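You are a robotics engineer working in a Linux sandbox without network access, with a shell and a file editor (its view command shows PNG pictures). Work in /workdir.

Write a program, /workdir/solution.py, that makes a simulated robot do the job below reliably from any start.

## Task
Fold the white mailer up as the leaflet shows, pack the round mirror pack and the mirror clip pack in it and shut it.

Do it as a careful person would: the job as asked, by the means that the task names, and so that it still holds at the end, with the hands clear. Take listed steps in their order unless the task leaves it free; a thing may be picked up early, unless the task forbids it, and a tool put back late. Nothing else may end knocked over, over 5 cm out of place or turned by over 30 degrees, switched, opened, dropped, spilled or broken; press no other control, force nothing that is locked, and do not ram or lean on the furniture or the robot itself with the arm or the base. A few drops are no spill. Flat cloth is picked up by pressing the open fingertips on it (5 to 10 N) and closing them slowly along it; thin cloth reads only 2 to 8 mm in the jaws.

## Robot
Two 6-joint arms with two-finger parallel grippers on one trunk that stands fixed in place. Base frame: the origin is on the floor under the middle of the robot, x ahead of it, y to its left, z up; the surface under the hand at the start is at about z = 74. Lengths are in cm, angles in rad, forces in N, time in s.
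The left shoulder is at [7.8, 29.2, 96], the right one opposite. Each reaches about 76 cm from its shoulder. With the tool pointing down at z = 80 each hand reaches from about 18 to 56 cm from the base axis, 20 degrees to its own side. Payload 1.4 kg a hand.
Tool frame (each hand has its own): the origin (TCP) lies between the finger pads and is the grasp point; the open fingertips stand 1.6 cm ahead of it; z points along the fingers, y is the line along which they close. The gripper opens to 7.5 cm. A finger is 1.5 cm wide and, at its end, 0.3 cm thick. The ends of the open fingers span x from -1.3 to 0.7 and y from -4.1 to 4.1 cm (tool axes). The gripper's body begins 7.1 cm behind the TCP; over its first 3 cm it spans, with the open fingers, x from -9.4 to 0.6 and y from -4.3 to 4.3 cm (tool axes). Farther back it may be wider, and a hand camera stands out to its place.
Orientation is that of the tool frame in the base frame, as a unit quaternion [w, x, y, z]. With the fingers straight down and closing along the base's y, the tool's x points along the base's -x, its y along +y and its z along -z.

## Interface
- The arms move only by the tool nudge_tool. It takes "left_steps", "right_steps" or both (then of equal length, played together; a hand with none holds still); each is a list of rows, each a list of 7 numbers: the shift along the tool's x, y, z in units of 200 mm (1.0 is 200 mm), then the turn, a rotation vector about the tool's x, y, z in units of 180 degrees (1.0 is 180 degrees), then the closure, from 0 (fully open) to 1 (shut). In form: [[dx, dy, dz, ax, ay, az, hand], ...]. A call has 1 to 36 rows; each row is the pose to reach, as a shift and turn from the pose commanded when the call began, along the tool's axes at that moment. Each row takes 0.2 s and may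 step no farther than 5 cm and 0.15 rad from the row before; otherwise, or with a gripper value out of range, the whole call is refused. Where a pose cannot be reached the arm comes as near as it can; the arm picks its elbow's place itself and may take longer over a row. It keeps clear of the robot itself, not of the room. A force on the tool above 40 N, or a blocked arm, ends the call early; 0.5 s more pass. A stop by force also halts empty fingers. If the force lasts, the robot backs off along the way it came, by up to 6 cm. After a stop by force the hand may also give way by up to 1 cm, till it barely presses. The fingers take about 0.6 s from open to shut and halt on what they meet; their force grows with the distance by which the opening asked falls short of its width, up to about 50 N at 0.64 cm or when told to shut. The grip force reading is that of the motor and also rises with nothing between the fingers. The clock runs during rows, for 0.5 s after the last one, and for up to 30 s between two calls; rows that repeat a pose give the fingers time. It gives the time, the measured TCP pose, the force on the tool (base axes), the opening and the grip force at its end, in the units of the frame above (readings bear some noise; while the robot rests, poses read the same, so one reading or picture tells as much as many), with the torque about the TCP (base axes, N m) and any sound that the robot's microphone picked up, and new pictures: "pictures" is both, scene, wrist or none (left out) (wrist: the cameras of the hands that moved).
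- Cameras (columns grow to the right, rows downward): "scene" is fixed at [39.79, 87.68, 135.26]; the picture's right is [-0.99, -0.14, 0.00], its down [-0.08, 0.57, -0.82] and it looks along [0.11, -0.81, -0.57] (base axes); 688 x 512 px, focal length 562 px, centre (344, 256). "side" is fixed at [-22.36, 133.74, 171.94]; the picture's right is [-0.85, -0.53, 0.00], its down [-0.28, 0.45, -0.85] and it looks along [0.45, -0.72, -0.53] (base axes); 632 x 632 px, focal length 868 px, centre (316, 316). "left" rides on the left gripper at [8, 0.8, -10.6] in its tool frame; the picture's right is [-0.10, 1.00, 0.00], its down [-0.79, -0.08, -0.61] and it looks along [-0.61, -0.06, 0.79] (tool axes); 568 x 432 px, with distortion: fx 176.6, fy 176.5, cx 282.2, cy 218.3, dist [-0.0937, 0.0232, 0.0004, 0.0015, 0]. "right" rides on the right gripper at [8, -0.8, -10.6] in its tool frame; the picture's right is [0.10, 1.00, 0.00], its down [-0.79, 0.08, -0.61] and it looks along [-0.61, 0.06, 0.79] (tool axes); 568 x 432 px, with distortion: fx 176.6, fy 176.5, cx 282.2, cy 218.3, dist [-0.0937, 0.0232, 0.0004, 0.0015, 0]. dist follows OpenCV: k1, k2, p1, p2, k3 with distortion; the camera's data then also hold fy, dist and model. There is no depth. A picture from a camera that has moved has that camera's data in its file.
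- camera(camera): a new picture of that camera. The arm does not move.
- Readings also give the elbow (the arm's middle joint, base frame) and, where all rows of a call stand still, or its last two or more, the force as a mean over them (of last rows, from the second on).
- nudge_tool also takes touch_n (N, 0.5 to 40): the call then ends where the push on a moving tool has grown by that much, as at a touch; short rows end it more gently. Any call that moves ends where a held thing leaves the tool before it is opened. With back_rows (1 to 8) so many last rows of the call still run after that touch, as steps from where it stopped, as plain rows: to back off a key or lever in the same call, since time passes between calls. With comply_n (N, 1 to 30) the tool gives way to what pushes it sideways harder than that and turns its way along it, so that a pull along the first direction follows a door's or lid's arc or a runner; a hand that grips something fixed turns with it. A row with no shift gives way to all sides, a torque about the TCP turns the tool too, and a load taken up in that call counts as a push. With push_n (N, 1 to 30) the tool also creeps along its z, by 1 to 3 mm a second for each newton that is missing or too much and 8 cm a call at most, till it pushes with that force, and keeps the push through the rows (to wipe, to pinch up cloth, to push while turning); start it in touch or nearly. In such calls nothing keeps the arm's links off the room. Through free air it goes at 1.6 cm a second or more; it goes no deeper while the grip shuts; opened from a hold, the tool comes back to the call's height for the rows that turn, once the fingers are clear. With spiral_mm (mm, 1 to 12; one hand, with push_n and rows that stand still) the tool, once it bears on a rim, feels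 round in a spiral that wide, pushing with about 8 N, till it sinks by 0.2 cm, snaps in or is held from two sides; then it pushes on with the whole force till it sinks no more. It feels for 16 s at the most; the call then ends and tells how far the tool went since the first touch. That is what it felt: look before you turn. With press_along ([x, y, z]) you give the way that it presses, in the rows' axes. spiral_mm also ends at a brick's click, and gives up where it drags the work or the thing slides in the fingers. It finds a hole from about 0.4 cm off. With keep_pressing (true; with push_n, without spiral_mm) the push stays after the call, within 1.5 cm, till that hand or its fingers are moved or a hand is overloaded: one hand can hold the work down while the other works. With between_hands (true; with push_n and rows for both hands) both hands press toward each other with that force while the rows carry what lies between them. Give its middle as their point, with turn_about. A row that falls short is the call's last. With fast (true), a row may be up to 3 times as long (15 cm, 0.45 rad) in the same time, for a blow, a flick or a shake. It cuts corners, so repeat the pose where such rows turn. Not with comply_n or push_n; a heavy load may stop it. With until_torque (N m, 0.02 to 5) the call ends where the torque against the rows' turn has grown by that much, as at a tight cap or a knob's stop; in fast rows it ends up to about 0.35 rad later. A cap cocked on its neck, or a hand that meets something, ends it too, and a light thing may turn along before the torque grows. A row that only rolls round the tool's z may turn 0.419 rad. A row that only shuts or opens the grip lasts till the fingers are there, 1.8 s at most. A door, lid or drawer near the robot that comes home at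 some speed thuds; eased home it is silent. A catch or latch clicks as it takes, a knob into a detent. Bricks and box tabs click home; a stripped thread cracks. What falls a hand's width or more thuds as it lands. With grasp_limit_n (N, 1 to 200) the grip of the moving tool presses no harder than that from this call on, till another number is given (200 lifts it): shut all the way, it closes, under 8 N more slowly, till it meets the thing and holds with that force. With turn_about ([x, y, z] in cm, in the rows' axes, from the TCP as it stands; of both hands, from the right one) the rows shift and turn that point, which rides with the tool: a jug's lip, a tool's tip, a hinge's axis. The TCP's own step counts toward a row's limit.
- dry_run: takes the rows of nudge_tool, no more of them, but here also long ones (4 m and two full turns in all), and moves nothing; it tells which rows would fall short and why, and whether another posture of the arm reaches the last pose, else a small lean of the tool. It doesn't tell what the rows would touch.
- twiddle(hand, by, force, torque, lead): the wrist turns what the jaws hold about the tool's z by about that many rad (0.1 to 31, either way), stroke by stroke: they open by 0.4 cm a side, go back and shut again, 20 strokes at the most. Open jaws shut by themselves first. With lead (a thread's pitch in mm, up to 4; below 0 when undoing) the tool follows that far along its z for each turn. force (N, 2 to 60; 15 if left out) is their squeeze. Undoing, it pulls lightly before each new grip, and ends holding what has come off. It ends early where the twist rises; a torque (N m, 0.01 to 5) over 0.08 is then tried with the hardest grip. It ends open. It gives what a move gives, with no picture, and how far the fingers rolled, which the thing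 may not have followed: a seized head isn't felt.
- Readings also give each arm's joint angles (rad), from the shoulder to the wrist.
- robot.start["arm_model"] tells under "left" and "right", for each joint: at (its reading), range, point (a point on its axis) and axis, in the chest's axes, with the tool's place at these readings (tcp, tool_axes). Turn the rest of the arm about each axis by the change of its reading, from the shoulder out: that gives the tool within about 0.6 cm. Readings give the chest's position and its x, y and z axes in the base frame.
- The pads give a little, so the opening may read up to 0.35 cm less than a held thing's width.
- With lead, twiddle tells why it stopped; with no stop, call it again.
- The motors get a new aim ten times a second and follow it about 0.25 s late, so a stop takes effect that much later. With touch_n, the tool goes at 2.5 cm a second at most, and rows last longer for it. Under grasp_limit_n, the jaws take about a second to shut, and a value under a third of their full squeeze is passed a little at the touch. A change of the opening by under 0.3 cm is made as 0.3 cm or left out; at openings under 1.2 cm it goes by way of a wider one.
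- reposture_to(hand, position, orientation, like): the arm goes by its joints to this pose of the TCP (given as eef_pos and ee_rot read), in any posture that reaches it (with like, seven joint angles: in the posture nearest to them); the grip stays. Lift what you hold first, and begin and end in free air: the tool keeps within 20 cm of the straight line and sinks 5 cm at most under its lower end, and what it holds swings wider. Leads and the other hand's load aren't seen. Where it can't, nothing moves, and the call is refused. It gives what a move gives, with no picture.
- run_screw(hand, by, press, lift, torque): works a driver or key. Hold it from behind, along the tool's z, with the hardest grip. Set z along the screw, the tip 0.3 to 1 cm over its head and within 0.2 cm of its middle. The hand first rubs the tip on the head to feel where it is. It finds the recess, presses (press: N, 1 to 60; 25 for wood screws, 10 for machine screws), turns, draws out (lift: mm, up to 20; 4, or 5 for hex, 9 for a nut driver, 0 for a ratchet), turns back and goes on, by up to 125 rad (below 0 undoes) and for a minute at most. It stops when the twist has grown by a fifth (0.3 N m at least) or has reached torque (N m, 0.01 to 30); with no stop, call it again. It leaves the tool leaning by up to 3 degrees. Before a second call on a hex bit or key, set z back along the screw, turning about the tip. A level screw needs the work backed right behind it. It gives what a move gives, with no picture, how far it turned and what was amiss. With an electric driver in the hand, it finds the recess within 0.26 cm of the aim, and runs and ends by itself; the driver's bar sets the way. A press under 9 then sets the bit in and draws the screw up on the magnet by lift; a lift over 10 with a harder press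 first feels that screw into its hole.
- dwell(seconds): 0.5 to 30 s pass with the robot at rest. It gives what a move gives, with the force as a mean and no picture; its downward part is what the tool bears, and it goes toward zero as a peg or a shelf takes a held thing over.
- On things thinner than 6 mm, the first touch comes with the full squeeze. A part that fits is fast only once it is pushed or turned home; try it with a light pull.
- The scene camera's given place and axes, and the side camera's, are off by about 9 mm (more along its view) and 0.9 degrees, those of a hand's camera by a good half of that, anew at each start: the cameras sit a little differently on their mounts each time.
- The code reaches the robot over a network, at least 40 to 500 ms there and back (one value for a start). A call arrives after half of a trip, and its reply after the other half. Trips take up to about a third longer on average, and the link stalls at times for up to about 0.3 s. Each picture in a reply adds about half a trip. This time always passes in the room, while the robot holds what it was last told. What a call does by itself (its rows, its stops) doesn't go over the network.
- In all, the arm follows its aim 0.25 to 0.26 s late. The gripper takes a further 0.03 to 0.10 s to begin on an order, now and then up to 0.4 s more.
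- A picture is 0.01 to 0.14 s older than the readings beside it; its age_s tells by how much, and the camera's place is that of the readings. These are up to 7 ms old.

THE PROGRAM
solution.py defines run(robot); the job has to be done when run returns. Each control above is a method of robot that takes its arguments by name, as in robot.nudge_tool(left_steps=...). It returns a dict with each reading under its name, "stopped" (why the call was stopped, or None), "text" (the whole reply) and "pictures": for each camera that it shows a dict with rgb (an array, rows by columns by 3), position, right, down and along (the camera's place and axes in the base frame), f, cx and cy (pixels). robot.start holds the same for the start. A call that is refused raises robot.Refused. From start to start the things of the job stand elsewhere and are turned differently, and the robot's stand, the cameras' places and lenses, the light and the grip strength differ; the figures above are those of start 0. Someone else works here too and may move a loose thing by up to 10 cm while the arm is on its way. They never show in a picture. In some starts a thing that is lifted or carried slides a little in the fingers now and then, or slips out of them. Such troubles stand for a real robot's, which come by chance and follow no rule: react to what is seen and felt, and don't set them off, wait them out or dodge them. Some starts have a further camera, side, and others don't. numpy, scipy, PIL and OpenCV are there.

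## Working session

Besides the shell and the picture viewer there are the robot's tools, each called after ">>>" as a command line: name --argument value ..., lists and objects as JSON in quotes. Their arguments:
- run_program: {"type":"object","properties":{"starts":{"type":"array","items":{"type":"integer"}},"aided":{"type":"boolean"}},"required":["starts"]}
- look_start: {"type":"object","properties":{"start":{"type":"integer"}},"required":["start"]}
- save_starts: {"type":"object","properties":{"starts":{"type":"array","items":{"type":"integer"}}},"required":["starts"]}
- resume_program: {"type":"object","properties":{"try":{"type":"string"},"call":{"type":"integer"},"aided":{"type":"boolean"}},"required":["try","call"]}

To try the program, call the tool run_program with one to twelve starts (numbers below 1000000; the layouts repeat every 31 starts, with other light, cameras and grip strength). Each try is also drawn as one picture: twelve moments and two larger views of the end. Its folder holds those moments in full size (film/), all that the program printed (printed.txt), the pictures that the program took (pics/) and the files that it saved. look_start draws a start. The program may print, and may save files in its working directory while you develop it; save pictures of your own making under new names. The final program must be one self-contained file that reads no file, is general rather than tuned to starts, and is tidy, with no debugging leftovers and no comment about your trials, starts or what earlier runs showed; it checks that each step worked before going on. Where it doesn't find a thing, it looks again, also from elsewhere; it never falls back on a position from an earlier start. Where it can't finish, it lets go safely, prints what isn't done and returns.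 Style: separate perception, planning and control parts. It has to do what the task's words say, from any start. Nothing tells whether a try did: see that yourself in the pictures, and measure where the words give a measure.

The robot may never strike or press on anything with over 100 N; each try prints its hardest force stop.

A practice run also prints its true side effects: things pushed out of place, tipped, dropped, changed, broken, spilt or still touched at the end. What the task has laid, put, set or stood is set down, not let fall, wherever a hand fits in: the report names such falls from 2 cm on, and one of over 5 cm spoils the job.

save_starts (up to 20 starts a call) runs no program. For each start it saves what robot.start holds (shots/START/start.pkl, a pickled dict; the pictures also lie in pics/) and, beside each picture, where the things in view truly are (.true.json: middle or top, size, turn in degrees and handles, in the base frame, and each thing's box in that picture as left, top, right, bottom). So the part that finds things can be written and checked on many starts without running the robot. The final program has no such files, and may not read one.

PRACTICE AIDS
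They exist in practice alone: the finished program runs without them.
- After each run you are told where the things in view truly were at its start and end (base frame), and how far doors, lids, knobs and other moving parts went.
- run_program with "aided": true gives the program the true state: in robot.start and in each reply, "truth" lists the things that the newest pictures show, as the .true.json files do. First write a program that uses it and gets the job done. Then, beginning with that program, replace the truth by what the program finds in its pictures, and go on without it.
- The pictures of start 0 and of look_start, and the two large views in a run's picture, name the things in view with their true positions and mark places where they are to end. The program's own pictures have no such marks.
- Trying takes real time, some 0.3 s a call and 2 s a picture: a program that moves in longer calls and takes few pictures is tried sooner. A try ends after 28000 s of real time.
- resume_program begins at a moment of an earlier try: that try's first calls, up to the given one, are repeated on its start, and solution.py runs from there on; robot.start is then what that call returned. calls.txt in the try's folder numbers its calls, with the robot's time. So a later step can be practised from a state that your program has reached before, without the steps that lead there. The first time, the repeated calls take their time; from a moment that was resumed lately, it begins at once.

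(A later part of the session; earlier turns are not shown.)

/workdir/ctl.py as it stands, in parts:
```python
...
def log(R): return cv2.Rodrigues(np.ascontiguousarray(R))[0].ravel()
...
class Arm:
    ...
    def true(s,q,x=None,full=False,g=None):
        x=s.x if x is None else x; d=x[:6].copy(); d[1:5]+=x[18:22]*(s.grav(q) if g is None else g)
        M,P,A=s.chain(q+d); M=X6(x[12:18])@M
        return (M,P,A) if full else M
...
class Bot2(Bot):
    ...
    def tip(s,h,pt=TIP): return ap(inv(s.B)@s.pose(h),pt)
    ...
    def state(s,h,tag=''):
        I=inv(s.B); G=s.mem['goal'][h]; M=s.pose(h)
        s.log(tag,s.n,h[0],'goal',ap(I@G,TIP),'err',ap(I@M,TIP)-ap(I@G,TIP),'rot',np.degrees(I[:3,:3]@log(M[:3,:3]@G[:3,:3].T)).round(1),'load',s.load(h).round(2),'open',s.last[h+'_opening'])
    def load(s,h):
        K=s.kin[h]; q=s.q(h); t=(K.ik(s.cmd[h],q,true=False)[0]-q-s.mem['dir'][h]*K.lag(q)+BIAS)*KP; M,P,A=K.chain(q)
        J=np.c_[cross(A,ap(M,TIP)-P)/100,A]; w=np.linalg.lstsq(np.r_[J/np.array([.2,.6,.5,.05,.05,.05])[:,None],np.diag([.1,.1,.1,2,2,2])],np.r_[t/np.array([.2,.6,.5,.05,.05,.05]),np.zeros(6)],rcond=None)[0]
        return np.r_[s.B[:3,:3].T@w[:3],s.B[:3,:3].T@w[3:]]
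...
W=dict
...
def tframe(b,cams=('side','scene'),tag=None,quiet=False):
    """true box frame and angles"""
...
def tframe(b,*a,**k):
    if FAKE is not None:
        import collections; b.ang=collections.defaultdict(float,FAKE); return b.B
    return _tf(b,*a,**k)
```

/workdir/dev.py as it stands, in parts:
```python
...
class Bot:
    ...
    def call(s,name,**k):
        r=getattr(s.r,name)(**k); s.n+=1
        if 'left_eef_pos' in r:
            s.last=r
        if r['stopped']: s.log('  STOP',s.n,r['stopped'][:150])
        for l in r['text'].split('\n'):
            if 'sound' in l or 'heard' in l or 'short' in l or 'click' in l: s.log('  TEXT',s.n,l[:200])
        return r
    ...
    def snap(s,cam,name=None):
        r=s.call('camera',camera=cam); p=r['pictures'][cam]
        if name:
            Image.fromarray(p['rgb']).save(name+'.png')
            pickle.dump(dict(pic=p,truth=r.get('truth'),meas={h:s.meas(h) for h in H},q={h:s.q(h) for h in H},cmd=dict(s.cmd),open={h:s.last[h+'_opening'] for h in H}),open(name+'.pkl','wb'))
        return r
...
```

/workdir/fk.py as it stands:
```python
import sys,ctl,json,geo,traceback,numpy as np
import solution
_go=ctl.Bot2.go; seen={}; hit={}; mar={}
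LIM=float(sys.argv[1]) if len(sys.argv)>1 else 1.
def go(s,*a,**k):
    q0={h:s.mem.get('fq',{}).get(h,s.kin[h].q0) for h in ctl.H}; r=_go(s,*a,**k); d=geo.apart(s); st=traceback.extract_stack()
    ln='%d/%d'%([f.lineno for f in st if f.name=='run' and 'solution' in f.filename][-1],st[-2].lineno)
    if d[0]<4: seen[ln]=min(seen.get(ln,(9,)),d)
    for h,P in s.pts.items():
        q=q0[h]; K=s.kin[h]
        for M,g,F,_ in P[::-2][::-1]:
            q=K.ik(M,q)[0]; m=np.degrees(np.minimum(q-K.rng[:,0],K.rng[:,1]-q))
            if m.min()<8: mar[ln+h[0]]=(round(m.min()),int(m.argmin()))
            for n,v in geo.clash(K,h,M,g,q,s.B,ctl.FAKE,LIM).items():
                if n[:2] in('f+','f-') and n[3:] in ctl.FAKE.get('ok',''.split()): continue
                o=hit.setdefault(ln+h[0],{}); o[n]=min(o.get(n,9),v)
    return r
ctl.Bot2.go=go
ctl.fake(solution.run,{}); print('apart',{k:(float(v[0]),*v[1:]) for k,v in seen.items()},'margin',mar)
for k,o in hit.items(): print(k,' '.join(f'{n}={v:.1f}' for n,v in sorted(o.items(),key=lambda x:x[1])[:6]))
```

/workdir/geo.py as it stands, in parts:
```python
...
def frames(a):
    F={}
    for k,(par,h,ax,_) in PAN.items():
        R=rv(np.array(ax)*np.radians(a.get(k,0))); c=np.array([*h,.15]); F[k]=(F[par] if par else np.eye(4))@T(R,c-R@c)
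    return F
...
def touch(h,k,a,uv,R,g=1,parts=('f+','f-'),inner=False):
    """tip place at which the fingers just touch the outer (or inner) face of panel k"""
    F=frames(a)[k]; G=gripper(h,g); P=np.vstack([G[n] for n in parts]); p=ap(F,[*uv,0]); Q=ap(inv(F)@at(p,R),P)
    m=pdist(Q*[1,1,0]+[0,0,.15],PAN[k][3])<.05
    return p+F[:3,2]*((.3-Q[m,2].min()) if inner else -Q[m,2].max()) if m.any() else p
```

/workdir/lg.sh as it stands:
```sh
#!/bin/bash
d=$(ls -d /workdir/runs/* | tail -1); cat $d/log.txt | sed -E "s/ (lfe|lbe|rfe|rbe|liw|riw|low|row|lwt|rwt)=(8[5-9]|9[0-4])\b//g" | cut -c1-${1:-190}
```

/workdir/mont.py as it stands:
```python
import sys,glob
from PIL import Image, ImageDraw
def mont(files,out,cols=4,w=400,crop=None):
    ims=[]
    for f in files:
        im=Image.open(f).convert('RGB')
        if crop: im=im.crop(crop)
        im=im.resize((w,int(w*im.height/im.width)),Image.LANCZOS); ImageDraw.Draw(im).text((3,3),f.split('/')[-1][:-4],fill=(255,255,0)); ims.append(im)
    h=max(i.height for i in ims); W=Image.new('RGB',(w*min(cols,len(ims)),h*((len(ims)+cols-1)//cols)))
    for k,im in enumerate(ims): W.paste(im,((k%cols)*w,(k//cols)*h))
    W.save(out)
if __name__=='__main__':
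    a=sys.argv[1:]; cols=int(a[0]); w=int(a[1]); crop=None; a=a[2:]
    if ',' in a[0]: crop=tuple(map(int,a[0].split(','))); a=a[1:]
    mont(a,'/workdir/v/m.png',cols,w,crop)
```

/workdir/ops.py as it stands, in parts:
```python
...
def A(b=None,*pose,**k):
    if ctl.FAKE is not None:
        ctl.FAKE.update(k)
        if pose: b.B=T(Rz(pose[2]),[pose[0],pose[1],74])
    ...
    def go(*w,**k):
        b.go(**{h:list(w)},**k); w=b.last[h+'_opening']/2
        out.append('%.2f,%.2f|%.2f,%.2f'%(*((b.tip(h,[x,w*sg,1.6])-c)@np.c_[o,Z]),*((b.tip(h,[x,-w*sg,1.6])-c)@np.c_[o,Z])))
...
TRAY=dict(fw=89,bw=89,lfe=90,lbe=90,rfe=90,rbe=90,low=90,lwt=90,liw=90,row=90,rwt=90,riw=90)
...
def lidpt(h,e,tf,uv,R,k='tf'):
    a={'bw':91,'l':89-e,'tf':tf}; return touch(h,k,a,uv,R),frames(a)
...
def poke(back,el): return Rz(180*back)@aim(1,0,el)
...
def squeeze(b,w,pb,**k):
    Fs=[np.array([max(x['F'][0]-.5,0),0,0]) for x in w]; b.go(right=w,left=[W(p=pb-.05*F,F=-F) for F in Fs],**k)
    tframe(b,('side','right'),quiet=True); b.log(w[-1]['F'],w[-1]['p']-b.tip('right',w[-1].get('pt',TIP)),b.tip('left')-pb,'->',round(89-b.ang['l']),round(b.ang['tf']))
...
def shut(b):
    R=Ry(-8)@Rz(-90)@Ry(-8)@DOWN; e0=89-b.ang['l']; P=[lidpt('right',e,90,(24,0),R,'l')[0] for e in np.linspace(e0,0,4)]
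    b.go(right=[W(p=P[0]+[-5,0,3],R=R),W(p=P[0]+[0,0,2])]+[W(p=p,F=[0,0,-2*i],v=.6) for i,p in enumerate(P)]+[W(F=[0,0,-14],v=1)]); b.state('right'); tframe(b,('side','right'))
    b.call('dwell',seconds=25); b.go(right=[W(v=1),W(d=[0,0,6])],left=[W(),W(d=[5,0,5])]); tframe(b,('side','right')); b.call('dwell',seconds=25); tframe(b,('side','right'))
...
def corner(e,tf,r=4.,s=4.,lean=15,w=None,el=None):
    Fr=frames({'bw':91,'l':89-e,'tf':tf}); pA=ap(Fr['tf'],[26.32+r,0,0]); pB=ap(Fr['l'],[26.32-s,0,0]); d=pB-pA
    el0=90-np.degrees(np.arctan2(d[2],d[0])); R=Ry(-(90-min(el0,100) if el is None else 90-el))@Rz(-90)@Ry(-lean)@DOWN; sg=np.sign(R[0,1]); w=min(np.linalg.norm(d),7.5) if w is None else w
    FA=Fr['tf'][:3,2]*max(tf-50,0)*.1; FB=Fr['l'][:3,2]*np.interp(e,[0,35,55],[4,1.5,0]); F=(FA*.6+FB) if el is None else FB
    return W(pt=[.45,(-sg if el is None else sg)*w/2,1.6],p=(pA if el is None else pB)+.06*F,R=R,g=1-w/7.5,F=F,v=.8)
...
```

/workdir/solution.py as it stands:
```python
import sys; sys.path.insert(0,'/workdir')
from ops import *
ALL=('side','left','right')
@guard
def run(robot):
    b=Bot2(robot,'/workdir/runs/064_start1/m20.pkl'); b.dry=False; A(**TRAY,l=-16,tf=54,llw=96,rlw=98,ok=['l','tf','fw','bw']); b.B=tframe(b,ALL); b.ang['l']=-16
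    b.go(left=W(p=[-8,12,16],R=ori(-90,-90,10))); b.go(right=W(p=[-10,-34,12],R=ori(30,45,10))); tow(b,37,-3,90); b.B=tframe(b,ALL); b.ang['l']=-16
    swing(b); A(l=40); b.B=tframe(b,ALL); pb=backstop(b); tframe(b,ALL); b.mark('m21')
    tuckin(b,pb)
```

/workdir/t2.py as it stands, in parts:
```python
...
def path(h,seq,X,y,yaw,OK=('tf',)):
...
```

```bash
cd /workdir; ./lg.sh 170; cd runs/067_start1; python3 ../../mont.py 4 380 100,0,480,330 r0.png r1.png r2.png r3.png r4.png r5.png r6.png r7.png
```

```text
T 608 [43.  -1.9] 14.7 bw=90 llw=97 l=-16 rlw=96 tf=54
 612 l goal [-6.5  1.   4. ] err [-0.24  0.11 -0.24] rot [ 0.3 -0.1  0.1] load [ 1.35 -0.36  1.31  0.19  0.36 -0.06] open 0.24
 613 l goal [-6.5  1.   4.1] err [ 0.19  0.2  -0.1 ] rot [ 0.6 -0.2 -0.5] load [-0.55  0.04  0.27 -0.06 -0.12  0.09] open 0.24
T 618 [37.3 -2.2] 89.2 bw=90 fw=89 llw=97 l=-17 rlw=96
 621 l goal [ 1.88  0.   15.3 ] err [-0.52  0.08  0.31] rot [-0.7  0.9 -0.8] load [-0.22 -0.63 -0.47  0.19 -0.05 -0.12] open 0.0
T 624 [37.4 -2.6] 87.7 bw=91 fw=90 llw=97 l=27 rlw=96 tf=54
 626 l goal [-2.87 -0.    8.94] err [-0.94  0.04  0.14] rot [-0.3  1.6 -0.4] load [ 1.33 -0.33 -2.27  0.07  0.07 -0.09] open 0.0
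T 629 [37.4 -2.6] 87.7 bw=91 fw=90 llw=97 l=79 rlw=96 tf=54
T 634 [37.3 -2.4] 87.6 bw=91 fw=90 llw=97 l=48 rlw=96 tf=54
 635 l goal [ 7.24 -0.    5.5 ] err [ 0.18  0.03 -0.08] rot [ 0.  -0.4  0.2] load [-0.56 -0.43 -0.26  0.08  0.01 -0.07] open 7.49
T 638 [37.3 -2.4] 87.6 bw=91 fw=90 llw=97 l=48 rlw=96 tf=54
MARK m21 call 638
[-0.47  0.   -1.3 ] [ 0.32 -0.21  0.22] [ 0.12 -0.05 -0.05] -> 40 54
    (42, 60) A [4.   0.21 0.17] B [-3.88  0.18 -0.03] 7.1 [-0.4  -0.23 -0.35]
[-0.06  0.   -2.22] [ 0.82 -0.63  0.27] [ 0.1  -0.06 -0.05] -> 30 55
    (36, 72) A [3.9  0.63 0.12] B [-3.74  0.69  0.07] 6.83 [ 0.68 -0.54 -1.43]
[ 0.82  0.   -2.59] [ 0.7  -0.58  0.38] [-0.   -0.14  0.01] -> 27 61
    (35, 86) A [3.   0.58 0.52] B [-3.84  0.63 -0.29] 5.95 [ 0.82 -0.04 -2.07]
[ 1.86  0.   -2.5 ] [ 0.95 -0.73  0.6 ] [-0.02 -0.15  0.01] -> 25 70
    (35, 100) A [2.74 0.73 0.7 ] B [-3.88  0.72 -0.35] 5.39 [ 1.8  -0.81 -1.35]
[ 2.76  0.   -2.07] [ 1.12 -0.75  0.53] [-0.04 -0.16  0.01] -> 25 81
    (35, 112) A [2.6  0.75 0.84] B [-3.73  0.69 -0.41] 4.72 [ 3.71 -1.45 -1.9 ]
[ 2.76  0.   -2.15] [ 1.   -0.81  0.73] [-0.04 -0.17 -0.  ] -> 18 82
    (28, 112) A [2.72 0.81 0.88] B [-3.8   0.75 -0.29] 4.72 [ 2.97 -0.96 -1.77]
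[ 2.58  0.   -2.52] [ 0.82 -0.82  0.84] [-0.04 -0.19 -0.01] -> 12 78
    (21, 108) A [2.89 0.82 0.88] B [-3.88  0.77 -0.25] 5.04 [ 2.42 -0.65 -1.34]
[-0.57  0.   -3.24] [ 0.34 -0.62  0.67] [ 0.23 -0.33 -0.08] -> 6 57
[ -0.  -0. -14.] [ 0.4  -0.81  0.08] [ 0.24 -0.34 -0.08] -> 2 51
T 678 [37.5 -1.2] 89.9 bw=91 fw=91 llw=97 l=63 rlw=96 tf=57
T 681 [37.5 -1.2] 89.9 bw=91 fw=91 llw=97 l=63 rlw=96 tf=57
MARK end call 681
```

View /workdir/v/m.png

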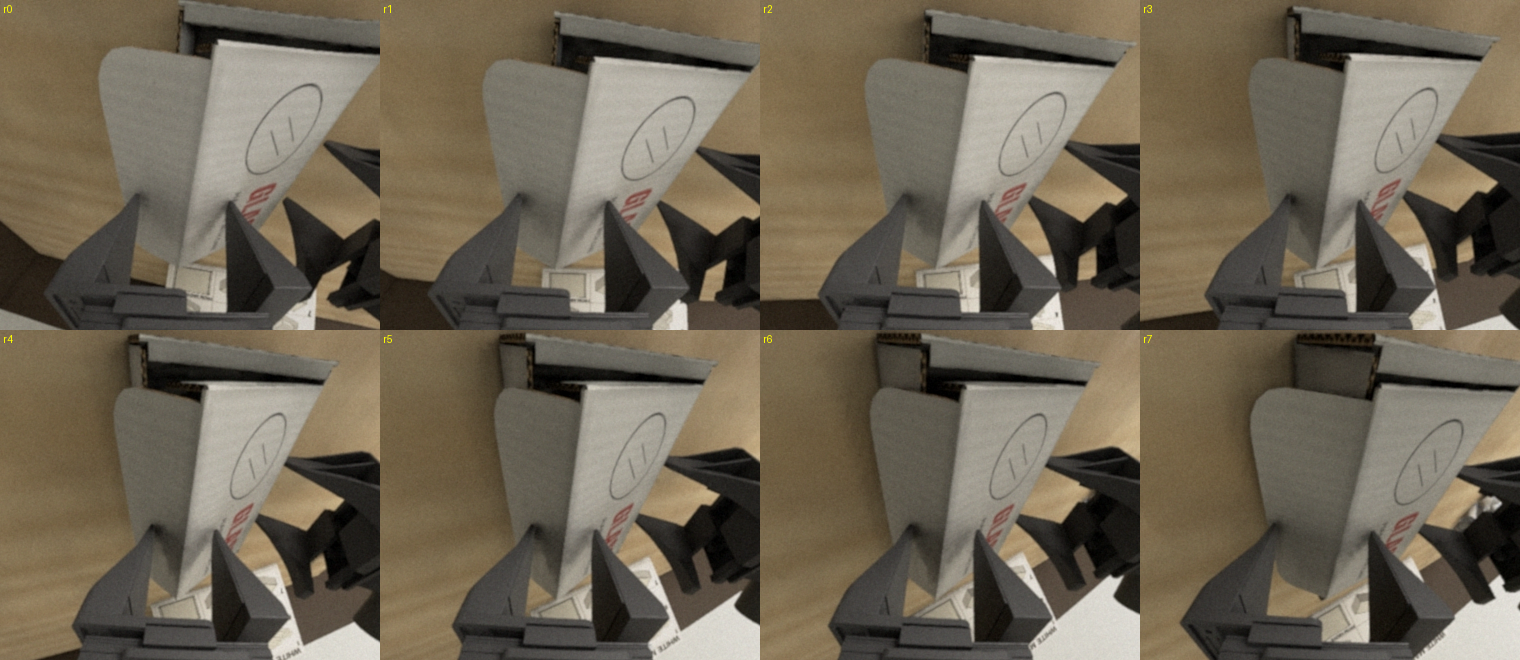

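```bash
cd /workdir; cat >> ops.py <<'E'
def swing(b,e1=47):
    e0=89-b.ang['l']
    def wp(e,f=1):
        R=Rz(15)@poke(1,np.interp(e,[0,110],[72,16])); p,F=lidpt('left',e,0,(23,0),R,'l'); Fv=f*F['l'][:3,2]*np.interp(e,[0,e0-15,e0],[3.5,1.3,0]); return W(p=p+.08*Fv,R=R,g=1,F=Fv,v=1.2)
    x=wp(e0+10); R=poke(0,38); p=touch('right','fw',{'fw':90},(-9.8,0),R,0)
    b.go(left=[W(p=[-6,1,22],R=Rz(-90)@Ry(-10)@Rx(-20)@DOWN),W(p=[-3,0,30],R=Rz(15)@poke(1,48)),W(p=[16,0,29],R=Rz(15)@poke(1,30)),{**x,'p':x['p']+[4,0,3],'v':3},x])
    b.go(right=[W(p=p+[-5,0,4],R=R,g=0),W(p=p+[-1.5,0,0]),W(p=p,v=1)])
    b.go(left=[wp(e) for e in np.linspace(e0,60,6)]); b.go(right=W(d=[-10,0,3]))
    b.go(left=[wp(e) for e in np.linspace(55,e1,2)]); b.state('left'); tframe(b,('side','left','right')); b.call('dwell',seconds=3)
    b.go(left=[wp(e,0) for e in (58,70,80)]+[W(p=[12,0,13],R=poke(1,45))])
def tuckin(b,pb):
    e0=89-b.ang['l']; t0=b.ang['tf']; x=corner(e0,t0,lean=22); add=np.zeros(3)
    b.go(right=[W(p=[-16,0,22],R=poke(0,70),g=0),{**x,'p':x['p']+3*Z,'v':3},{**x,'p':x['p']+.5*Z}],grasp_limit_n=40)
    for i,x in enumerate(((54,58),(44,62),(37,72),(36,86),(36,100),(36,112),(36,114),(28,114),(21,110))):
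        c=corner(*x,lean=22); c['F']=c['F']+add; c['p']=c['p']+.1*add; squeeze(b,[c],pb); Fr=frames({'bw':91,'l':b.ang['l'],'tf':b.ang['tf']}); w=b.last['right_opening']/2; sg=np.sign(c['R'][0,1])
        add+=np.clip(1.5*(c['p']-b.tip('right',c['pt'])+(b.tip('left')-pb)*[1,0,0])*[1,0,1],-1.2,1.2)
        b.log('   ',x,'A',ap(inv(Fr['tf']),b.tip('right',[.45,-sg*w,1.6]))-[26.32,0,0],'B',ap(inv(Fr['l']),b.tip('right',[.45,sg*w,1.6]))-[26.32,0,0],2*w,b.load('right')[:3]); b.snap('right','r%d'%i)
    squeeze(b,[corner(20,100,w=7.5,el=55),corner(10,90,w=7.5,el=58)],pb); x=corner(0,90,w=7.5,el=60); squeeze(b,[x,{**x,'F':-14*Z}],pb); b.snap('right','r9')
    b.call('dwell',seconds=25); b.go(right=[W(v=1),W(d=[0,0,6])],left=[W(),W(d=[5,0,5])]); tframe(b,('side','right')); b.call('dwell',seconds=25); tframe(b,('side','right'))
E
sed -i 's/A(l=40)/A(l=20)/' solution.py; python3 fk.py
```

```text
fake ok
apart {'9/419': (3.4, 'body', 'f+')} margin {}
7/345l cam:l=0.0 cam:llw=0.0
8/414l body:tf=0.0
8/415l body:tf=0.0 wrist:tf=0.1
8/416l body:tf=0.0 wrist:tf=0.9
9/317r body:tf=0.0
```

>>> resume_program --try "064_start1" --call 605 --aided true

```text
start 1: the program ran to its end; ended at 1024 s after 30 calls; force stops 0; side effects: none; picture: runs/068_start1/film.png
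truly, at the start (base frame, cm): white mailer middle [41.9, 0.4, 74.1], turned -102.0 degrees; round mirror pack middle [47.3, 37.3, 75.0], turned 138.0 degrees; white mailer inside top [42.3, 0.3, 74.3], turned -102.0 degrees; mirror clip pack middle [47.7, -33.3, 75.0], turned -54.0 degrees; white mailer right front ear middle [29.4, -10.8, 74.1], turned to -0.0 degrees (shut 90.0, open 0.0); white mailer left front ear middle [35.0, 15.6, 74.1], turned to -0.0 degrees (shut 90.0, open 0.0); white mailer right outer wall middle [38.9, -13.5, 74.1], turned to 0.0 degrees (shut 90.0, open 0.0); white mailer right wall top middle [38.1, -17.1, 74.1], turned to 0.0 degrees (shut 90.0, open 0.0); white mailer left wall top middle [45.6, 17.9, 74.1], turned to 0.0 degrees (shut 90.0, open 0.0); white mailer left outer wall middle [44.8, 14.3, 74.1], turned to 0.0 degrees (shut 90.0, open 0.0); white mailer right inner wall middle [37.4, -20.7, 74.1], turned to 0.0 degrees (shut 90.0, open 0.0); white mailer left inner wall middle [46.3, 21.4, 74.1], turned to 0.0 degrees (shut 90.0, open 0.0); white mailer front wall middle [32.1, 2.4, 74.1], turned to 0.0 degrees (shut 90.0, open 0.0); white mailer right back ear middle [48.7, -14.9, 74.1], turned to 0.0 degrees (shut 90.0, open 0.0); white mailer left back ear middle [54.3, 11.5, 74.1], turned to 0.0 degrees (shut 90.0, open 0.0); white mailer back wall middle [51.7, -1.7, 74.1], turned to -0.0 degrees (shut 90.0, open 0.0)
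truly, at the end (base frame, cm): white mailer middle [37.4, -2.5, 74.1], turned -2.0 degrees; round mirror pack middle [33.1, -2.3, 75.3], turned 177.0 degrees; mirror clip pack middle [41.3, -2.8, 75.3], turned 176.0 degrees; white mailer back wall middle [37.6, 4.0, 77.5], turned to 91.1 degrees (shut 90.0, open 0.0); white mailer lid middle [37.5, 2.1, 87.1], turned to 15.6 degrees (shut 90.0, open 0.0); white mailer front wall middle [37.1, -9.2, 77.5], turned to 89.6 degrees (shut 90.0, open 0.0); white mailer right lid wing middle [46.9, -0.7, 86.5], turned to 96.0 degrees (shut 90.0, open 0.0); white mailer left lid wing middle [28.0, 0.0, 86.5], turned to 97.0 degrees (shut 90.0, open 0.0); white mailer right inner wall middle [47.5, -2.9, 77.6], turned to 93.9 degrees (shut 90.0, open 0.0); white mailer right wall top middle [47.9, -2.9, 80.9], turned to 85.4 degrees (shut 90.0, open 0.0); white mailer left wall top middle [26.8, -2.2, 80.9], turned to 89.9 degrees (shut 90.0, open 0.0); white mailer right outer wall middle [48.2, -2.9, 77.5], turned to 89.6 degrees (shut 90.0, open 0.0); white mailer left outer wall middle [26.5, -2.2, 77.5], turned to 89.6 degrees (shut 90.0, open 0.0); white mailer tuck flap middle [37.4, -2.6, 94.3], turned to 54.0 degrees (shut 90.0, open 0.0); white mailer left front ear middle [26.7, -5.8, 77.4], turned to 89.6 degrees (shut 90.0, open 0.0)
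truly, parts that move: white mailer right front ear turns from 90 (shut) to 0 (open) degrees: -0 at the start, -0 to 89.6 on the way, 89.6 at the end; white mailer left front ear turns from 90 (shut) to 0 (open) degrees: -0 at the start, -0 to 89.6 on the way, 89.6 at the end; white mailer right outer wall turns from 90 (shut) to 0 (open) degrees: 0 at the start, 0 to 89.6 on the way, 89.6 at the end; white mailer right wall top turns from 90 (shut) to 0 (open) degrees: 0 at the start, 0 to 85.5 on the way, 85.4 at the end; white mailer left wall top turns from 90 (shut) to 0 (open) degrees: 0 at the start, 0 to 90.1 on the way, 89.9 at the end; white mailer left outer wall turns from 90 (shut) to 0 (open) degrees: 0 at the start, 0 to 89.6 on the way, 89.6 at the end; white mailer right inner wall turns from 90 (shut) to 0 (open) degrees: 0 at the start, 0 to 93.9 on the way, 93.9 at the end; white mailer left inner wall turns from 90 (shut) to 0 (open) degrees: 0 at the start, 0 to 89.5 on the way, 89.5 at the end
unreachable [9, 419, 86]
```

```bash
cd /workdir; ./lg.sh 170 | tail -n +5; cd runs/068_start1; python3 ../../mont.py 4 300 100,0,480,330 r0.png r2.png r3.png r4.png r5.png r7.png r8.png r9.png
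```

```text
 623 l goal [ 0.02 -0.   13.96] err [-0.66 -0.01  0.43] rot [-0.6  1.5 -0.7] load [-0.63 -0.45 -1.11  0.14 -0.19 -0.09] open 0.0
T 626 [37.4 -2.5] 88.1 bw=91 fw=90 llw=97 l=41 rlw=96 tf=54
T 631 [37.4 -2.5] 88.1 bw=91 fw=90 llw=97 l=16 rlw=96 tf=54
 632 l goal [7.24 0.   5.5 ] err [0.12 0.22 0.  ] rot [ 0.1 -0.4  0.1] load [ 0.01 -1.69 -0.74  0.3   0.09 -0.31] open 7.49
T 635 [37.4 -2.5] 88.1 bw=91 fw=90 llw=97 l=16 rlw=96 tf=54
MARK m21 call 635
UNREACHABLE right [ 2.73 -0.7  23.38] [0.86 0.71 0.82 1.5  1.99 0.88] 0.17268833005301717
MARK end call 635Traceback (most recent call last):
  File "/workdir/runs/068_start1/../../mont.py", line 15, in <module>
    mont(a,'/workdir/v/m.png',cols,w,crop)
    ~~~~^^^^^^^^^^^^^^^^^^^^^^^^^^^^^^^^^^
  File "/workdir/runs/068_start1/../../mont.py", line 6, in mont
    im=Image.open(f).convert('RGB')
       ~~~~~~~~~~^^^
    fp = builtins.open(filename, "rb")
FileNotFoundError: [Errno 2] No such file or directory: 'r0.png'
```

```bash
cd /workdir; sed -i 's/R=Ry(-(90-min(el0,100) if el is None/R=Ry(-(90-min(el0,np.interp(e,[36,60],[90,70])) if el is None/' ops.py; cat > solution.py <<'E'
import sys; sys.path.insert(0,'/workdir')
from ops import *
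ALL=('side','left','right')
@guard
def run(robot):
    b=Bot2(robot,'/workdir/runs/068_start1/m21.pkl'); b.dry=False; A(**TRAY,l=16,tf=54,llw=96,rlw=98,ok=['l','tf','fw','bw']); b.B=tframe(b,ALL); pb=ap(inv(b.B)@b.mem['goal']['left'],TIP)
    tuckin(b,pb)
E
python3 fk.py
```

```text
fake ok
apart {} margin {}
7/317r body:tf=0.0
```

>>> resume_program --try "068_start1" --call 635 --aided true

```text
start 1: the program ran to its end; ended at 1107 s after 54 calls; force stops 0; side effects: none; picture: runs/069_start1/film.png
truly, at the start (base frame, cm): white mailer middle [41.9, 0.4, 74.1], turned -102.0 degrees; round mirror pack middle [47.3, 37.3, 75.0], turned 138.0 degrees; white mailer inside top [42.3, 0.3, 74.3], turned -102.0 degrees; mirror clip pack middle [47.7, -33.3, 75.0], turned -54.0 degrees; white mailer right front ear middle [29.4, -10.8, 74.1], turned to -0.0 degrees (shut 90.0, open 0.0); white mailer left front ear middle [35.0, 15.6, 74.1], turned to -0.0 degrees (shut 90.0, open 0.0); white mailer right outer wall middle [38.9, -13.5, 74.1], turned to 0.0 degrees (shut 90.0, open 0.0); white mailer right wall top middle [38.1, -17.1, 74.1], turned to 0.0 degrees (shut 90.0, open 0.0); white mailer left wall top middle [45.6, 17.9, 74.1], turned to 0.0 degrees (shut 90.0, open 0.0); white mailer left outer wall middle [44.8, 14.3, 74.1], turned to 0.0 degrees (shut 90.0, open 0.0); white mailer right inner wall middle [37.4, -20.7, 74.1], turned to 0.0 degrees (shut 90.0, open 0.0); white mailer left inner wall middle [46.3, 21.4, 74.1], turned to 0.0 degrees (shut 90.0, open 0.0); white mailer front wall middle [32.1, 2.4, 74.1], turned to 0.0 degrees (shut 90.0, open 0.0); white mailer right back ear middle [48.7, -14.9,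 74.1], turned to 0.0 degrees (shut 90.0, open 0.0); white mailer left back ear middle [54.3, 11.5, 74.1], turned to 0.0 degrees (shut 90.0, open 0.0); white mailer back wall middle [51.7, -1.7, 74.1], turned to -0.0 degrees (shut 90.0, open 0.0)
truly, at the end (base frame, cm): white mailer middle [37.4, -2.4, 74.1], turned -2.0 degrees; white mailer lid middle [37.4, -2.3, 80.6], turned to 91.0 degrees (shut 90.0, open 0.0); white mailer front wall middle [37.2, -9.1, 77.5], turned to 89.3 degrees (shut 90.0, open 0.0); white mailer tuck flap middle [37.2, -8.8, 77.4], turned to 88.6 degrees (shut 90.0, open 0.0); white mailer back wall middle [37.6, 4.2, 77.5], turned to 91.0 degrees (shut 90.0, open 0.0); white mailer left wall top middle [26.9, -2.0, 80.9], turned to 89.8 degrees (shut 90.0, open 0.0); white mailer right wall top middle [47.9, -2.7, 80.9], turned to 85.4 degrees (shut 90.0, open 0.0); white mailer left lid wing middle [28.0, -2.1, 78.1], turned to 96.9 degrees (shut 90.0, open 0.0); white mailer left front ear middle [26.8, -5.7, 77.4], turned to 89.6 degrees (shut 90.0, open 0.0); white mailer left inner wall middle [27.3, -2.0, 77.6], turned to 89.6 degrees (shut 90.0, open 0.0); white mailer right inner wall middle [47.6, -2.7, 77.6], turned to 93.9 degrees (shut 90.0, open 0.0); white mailer left outer wall middle [26.6, -2.0, 77.5], turned to 89.6 degrees (shut 90.0, open 0.0); white mailer right outer wall middle [48.3, -2.7, 77.5], turned to 89.6 degrees (shut 90.0, open 0.0)
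truly, parts that move: white mailer right front ear turns from 90 (shut) to 0 (open) degrees: -0 at the start, -0 to 89.6 on the way, 89.6 at the end; white mailer left front ear turns from 90 (shut) to 0 (open) degrees: -0 at the start, -0 to 89.6 on the way, 89.6 at the end; white mailer right outer wall turns from 90 (shut) to 0 (open) degrees: 0 at the start, 0 to 89.6 on the way, 89.6 at the end; white mailer right wall top turns from 90 (shut) to 0 (open) degrees: 0 at the start, 0 to 85.5 on the way, 85.4 at the end; white mailer left wall top turns from 90 (shut) to 0 (open) degrees: 0 at the start, 0 to 90.1 on the way, 89.8 at the end; white mailer left outer wall turns from 90 (shut) to 0 (open) degrees: 0 at the start, 0 to 89.6 on the way, 89.6 at the end; white mailer right inner wall turns from 90 (shut) to 0 (open) degrees: 0 at the start, 0 to 93.9 on the way, 93.9 at the end; white mailer left inner wall turns from 90 (shut) to 0 (open) degrees: 0 at the start, 0 to 89.6 on the way, 89.6 at the end
```

```bash
cd /workdir; ./lg.sh 170; cd runs/069_start1; python3 ../../mont.py 4 300 100,0,480,330 r0.png r2.png r3.png r4.png r5.png r7.png r8.png r9.png
```

```text
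T 638 [37.4 -2.5] 88.1 bw=91 fw=90 llw=97 l=16 rlw=96 tf=54
[-0.03  0.   -0.52] [-0.15 -0.13 -0.2 ] [0.04 0.13 0.  ] -> 56 60
    (54, 58) A [4.34 0.13 0.16] B [-0.12  0.17 -2.92] 7.21 [-0.59 -0.99 -1.45]
[-0.51  0.   -1.58] [ 0.35 -0.28  0.15] [0.02 0.11 0.  ] -> 45 63
    (44, 62) A [4.61 0.28 0.26] B [-2.34  0.3  -1.05] 6.89 [ 0.1  -0.09 -1.37]
[ 0.35  0.   -2.23] [ 0.14 -0.23 -0.19] [0.01 0.1  0.01] -> 38 69
    (37, 72) A [4.21 0.23 0.24] B [-3.75  0.3   0.01] 6.61 [ 1.18 -0.9  -3.12]
[ 1.45  0.   -2.9 ] [ 0.45 -0.15  0.15] [-0.25 -0.13  0.13] -> 32 73
    (36, 86) A [3.51 0.15 0.42] B [-4.02  0.16 -0.09] 6.05 [ 1.17 -0.67 -2.44]
[ 2.79  0.   -2.6 ] [ 0.49 -0.29  0.15] [-0.28 -0.14  0.13] -> 30 84
    (36, 100) A [3.07 0.29 0.53] B [-4.1   0.26 -0.45] 5.46 [ 2.45 -0.67 -3.12]
[ 4.01  0.   -1.96] [ 0.51 -0.32  0.16] [-0.29 -0.15  0.08] -> 30 100
    (36, 112) A [3.12 0.32 0.6 ] B [-4.11  0.31 -0.41] 4.72 [ 3.5  -0.81 -3.14]
[ 4.49  0.   -1.62] [ 0.08 -0.3  -0.03] [-0.33 -0.17  0.08] -> 32 109
    (36, 114) A [3.14 0.3  0.62] B [-4.35  0.31 -0.76] 4.72 [ 4.02 -0.51 -3.07]
[ 4.09  0.   -1.75] [ 0.19 -0.38  0.21] [-0.32 -0.16  0.04] -> 23 106
    (28, 114) A [3.32 0.38 0.64] B [-4.35  0.36 -0.5 ] 4.72 [ 3.07 -1.56 -1.71]
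[ 3.69  0.   -1.8 ] [ 0.21 -0.39  0.33] [-0.3  -0.19  0.03] -> 16 102
    (21, 110) A [3.35 0.39 0.61] B [-4.24  0.33 -0.25] 4.72 [ 2.13 -0.4  -1.66]
[-0.57  0.   -3.24] [-0.07 -0.27  0.2 ] [ 0.   -0.35  0.04] -> 10 99
[ -0.  -0. -14.] [ 0.23 -0.57  0.74] [ 0.01 -0.37  0.04] -> -2 89
T 686 [37.4 -2.4] 88.2 bw=91 fw=89 llw=97 l=91 rlw=96 tf=89
T 689 [37.4 -2.4] 88.2 bw=91 fw=89 llw=97 l=91 rlw=96 tf=89
MARK end call 689
```

```bash
cd /workdir
python3 mont.py 1 1100 0,600,1280,1000 runs/069_start1/film.png; grep -c heard runs/069_start1/log.txt
```

```text
0
```

View /workdir/v/m.png

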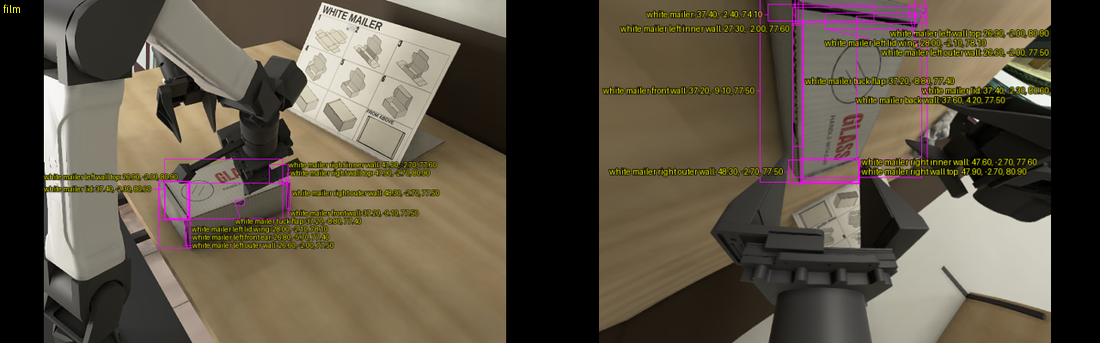

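```bash
cd /workdir; ls shots/3 shots/3/pics; python3 - <<'E'
import json,glob,pickle,numpy as np
for s in range(31):
    t={}
    for f in glob.glob(f'shots/{s}/pics/*.true.json'):
        d=json.load(open(f)); d=d if isinstance(d,list) else d.get('things',d)
        for x in d: t[x['name']]=x
    if s==0: print(t.keys()); print(t['white mailer']); print(t['round mirror pack'])
    m=t['white mailer']; st=pickle.load(open(f'shots/{s}/start.pkl','rb'))
    g=lambda n:(*np.round(t[n]['centre'][:2]).astype(int).tolist(),round(t[n]['yaw'])) if n in t else None
    print(s,m['centre'],round(m['yaw']+90),g('round mirror pack'),g('mirror clip pack'),'side' in st['pictures'],np.round(st['left_eef_pos']),np.round(st['right_eef_pos']))
E
```

```text
shots/3:
pics
start.pkl

shots/3/pics:
000_left.json
000_left.png
000_left.true.json
000_right.json
000_right.png
000_right.true.json
000_scene.json
000_scene.png
000_scene.true.json
000_side.json
000_side.png
000_side.true.json
dict_keys(['white mailer', 'round mirror pack', 'white mailer inside', 'mirror clip pack', 'white mailer right wall top', 'white mailer right inner wall', 'white mailer right outer wall', 'white mailer right front ear', 'white mailer right back ear', 'white mailer front wall', 'white mailer left front ear', 'white mailer back wall', 'white mailer right lid wing', 'white mailer left outer wall', 'white mailer left wall top', 'white mailer lid'])
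{'name': 'white mailer', 'centre': [41.4, 7.1, 74.1], 'size': [21.6, 13.3, 0.3], 'yaw': -116.0, 'tilt': 0, 'foot_top_z': [74.0, 74.3], 'box': [207, 155, 306, 229]}
{'name': 'round mirror pack', 'centre': [49.8, 44.1, 75.0], 'size': [5.8, 5.8, 2.1], 'yaw': -132.0, 'tilt': 0, 'foot_top_z': [74.0, 76.1], 'box': [385, 199, 421, 230]}
0 [41.4, 7.1, 74.1] -26 (50, 44, -132) (52, -25, 171) True [ 28.  18. 100.] [32. -9. 95.]
1 [41.9, 0.4, 74.1] -12 (47, 37, 138) (48, -33, -54) True [35. 19. 95.] [ 31. -11.  95.]
2 [34.0, -1.9, 74.1] -13 (38, 44, -75) (41, -31, -66) True [32. 53. 95.] [ 32. -10.  95.]
3 [37.6, -4.8, 74.1] -27 (43, 31, 60) (45, -35, -5) True [ 27.   7. 101.] [ 31. -55.  95.]
4 [39.0, 10.8, 74.1] 28 (41, 41, -85) (44, -24, -42) True [ 29.  18. 101.] [27. -6. 98.]
5 [32.1, -0.8, 74.1] -16 (43, 38, -84) (40, -32, -160) True [ 30.  15. 101.] [ 31. -12.  95.]
6 [31.8, 13.8, 74.1] -29 (38, 53, -82) (31, -22, 116) True [ 18.  53. 100.] [27.  1. 95.]
7 [29.2, 18.0, 74.1] -15 (32, 50, 67) (39, -18, -149) True [33. 42. 95.] [27.  1. 95.]
8 [46.3, 6.8, 74.1] 39 (49, 38, -66) (47, -32, 175) True [25. 49. 97.] [ 31. -12.  99.]
9 [38.6, 17.0, 74.1] 35 (45, 47, 29) (40, -13, -178) True [ 31.  34. 103.] [27.  2. 95.]
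10 [29.5, 0.5, 74.1] 29 (32, 43, 121) (29, -28, 127) True [ 29.  16. 101.] [ 26.  -8. 101.]
11 [38.7, 13.8, 74.1] -22 (40, 42, -114) (39, -28, 146) True [ 28.  28. 101.] [ 30. -40.  95.]
12 [43.6, 10.1, 74.1] -27 (47, 45, -33) (48, -23, -65) True [ 27.  19. 102.] [ 37. -46.  95.]
13 [41.3, 3.9, 74.1] 13 (50, 40, 142) (53, -28, 158) True [ 29.  16. 101.] [ 28. -44. 101.]
14 [40.9, 3.1, 74.1] 38 (48, 36, 177) (41, -38, 47) True [35. 17. 95.] [ 31. -10.  95.]
15 [38.0, 7.3, 74.1] 11 (41, 37, 49) (38, -24, 177) True [33. 22. 95.] [27. -4. 97.]
16 [41.7, 3.5, 74.1] 38 (36, 37, -166) (35, -32, -171) True [35. 18. 95.] [32. -8. 95.]
17 [42.9, 14.7, 74.1] 31 (46, 50, -68) (45, -16, -125) True [30. 26. 97.] [ 30. -39.  95.]
18 [32.0, 18.3, 74.1] -27 (40, 48, 113) (36, -17, 120) True [ 26.  33. 101.] [27.  2. 95.]
19 [43.1, 15.4, 74.1] -9 (47, 51, 85) (51, -23, 53) True [35. 30. 97.] [ 30. -39.  95.]
20 [39.7, 22.3, 74.1] 35 (35, 51, -180) (43, -20, -35) True [30. 34. 95.] [ 31. -35.  95.]
21 [39.9, 0.7, 74.1] 36 (47, 43, 45) (40, -26, 87) True [37. 22. 95.] [ 28. -44.  98.]
22 [36.6, 13.0, 74.1] -4 (39, 44, 37) (38, -21, -90) True [ 31.  24. 102.] [27. -3. 95.]
23 [42.6, 5.4, 74.1] 19 (44, 41, 140) (40, -25, 102) True [34. 20. 95.] [27. -5. 99.]
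24 [40.2, 17.1, 74.1] -28 (44, 48, -50) (45, -19, -120) True [ 30.  33. 103.] [ 31. -38.  95.]
25 [32.0, 9.0, 74.1] 5 (40, 43, 153) (39, -33, 46) True [35. 23. 98.] [ 37. -46.  95.]
26 [36.6, 9.2, 74.1] 38 (43, 44, -156) (45, -22, -104) True [26. 58. 95.] [27. -5. 99.]
27 [32.8, -4.0, 74.1] -34 (43, 32, 158) (37, -40, -147) True [32.  9. 95.] [ 28. -18. 100.]
28 [36.5, 19.2, 74.1] -7 (38, 53, -144) (37, -16, -98) True [16. 53. 98.] [ 31. -35.  95.]
29 [42.8, 12.0, 74.1] -14 (51, 42, -107) (47, -28, 125) True [23. 51. 98.] [ 26.  -8. 101.]
30 [46.3, 18.4, 74.1] 27 (50, 47, 85) (56, -23, 138) True [24. 59. 95.] [ 30. -39.  95.]
```

```bash
cd /workdir; python3 mont.py 4 380 $(for s in 2 5 9 14 22 27; do echo shots/$s/pics/000_left.png shots/$s/pics/000_right.png; done)
```

```text
(no output)
```

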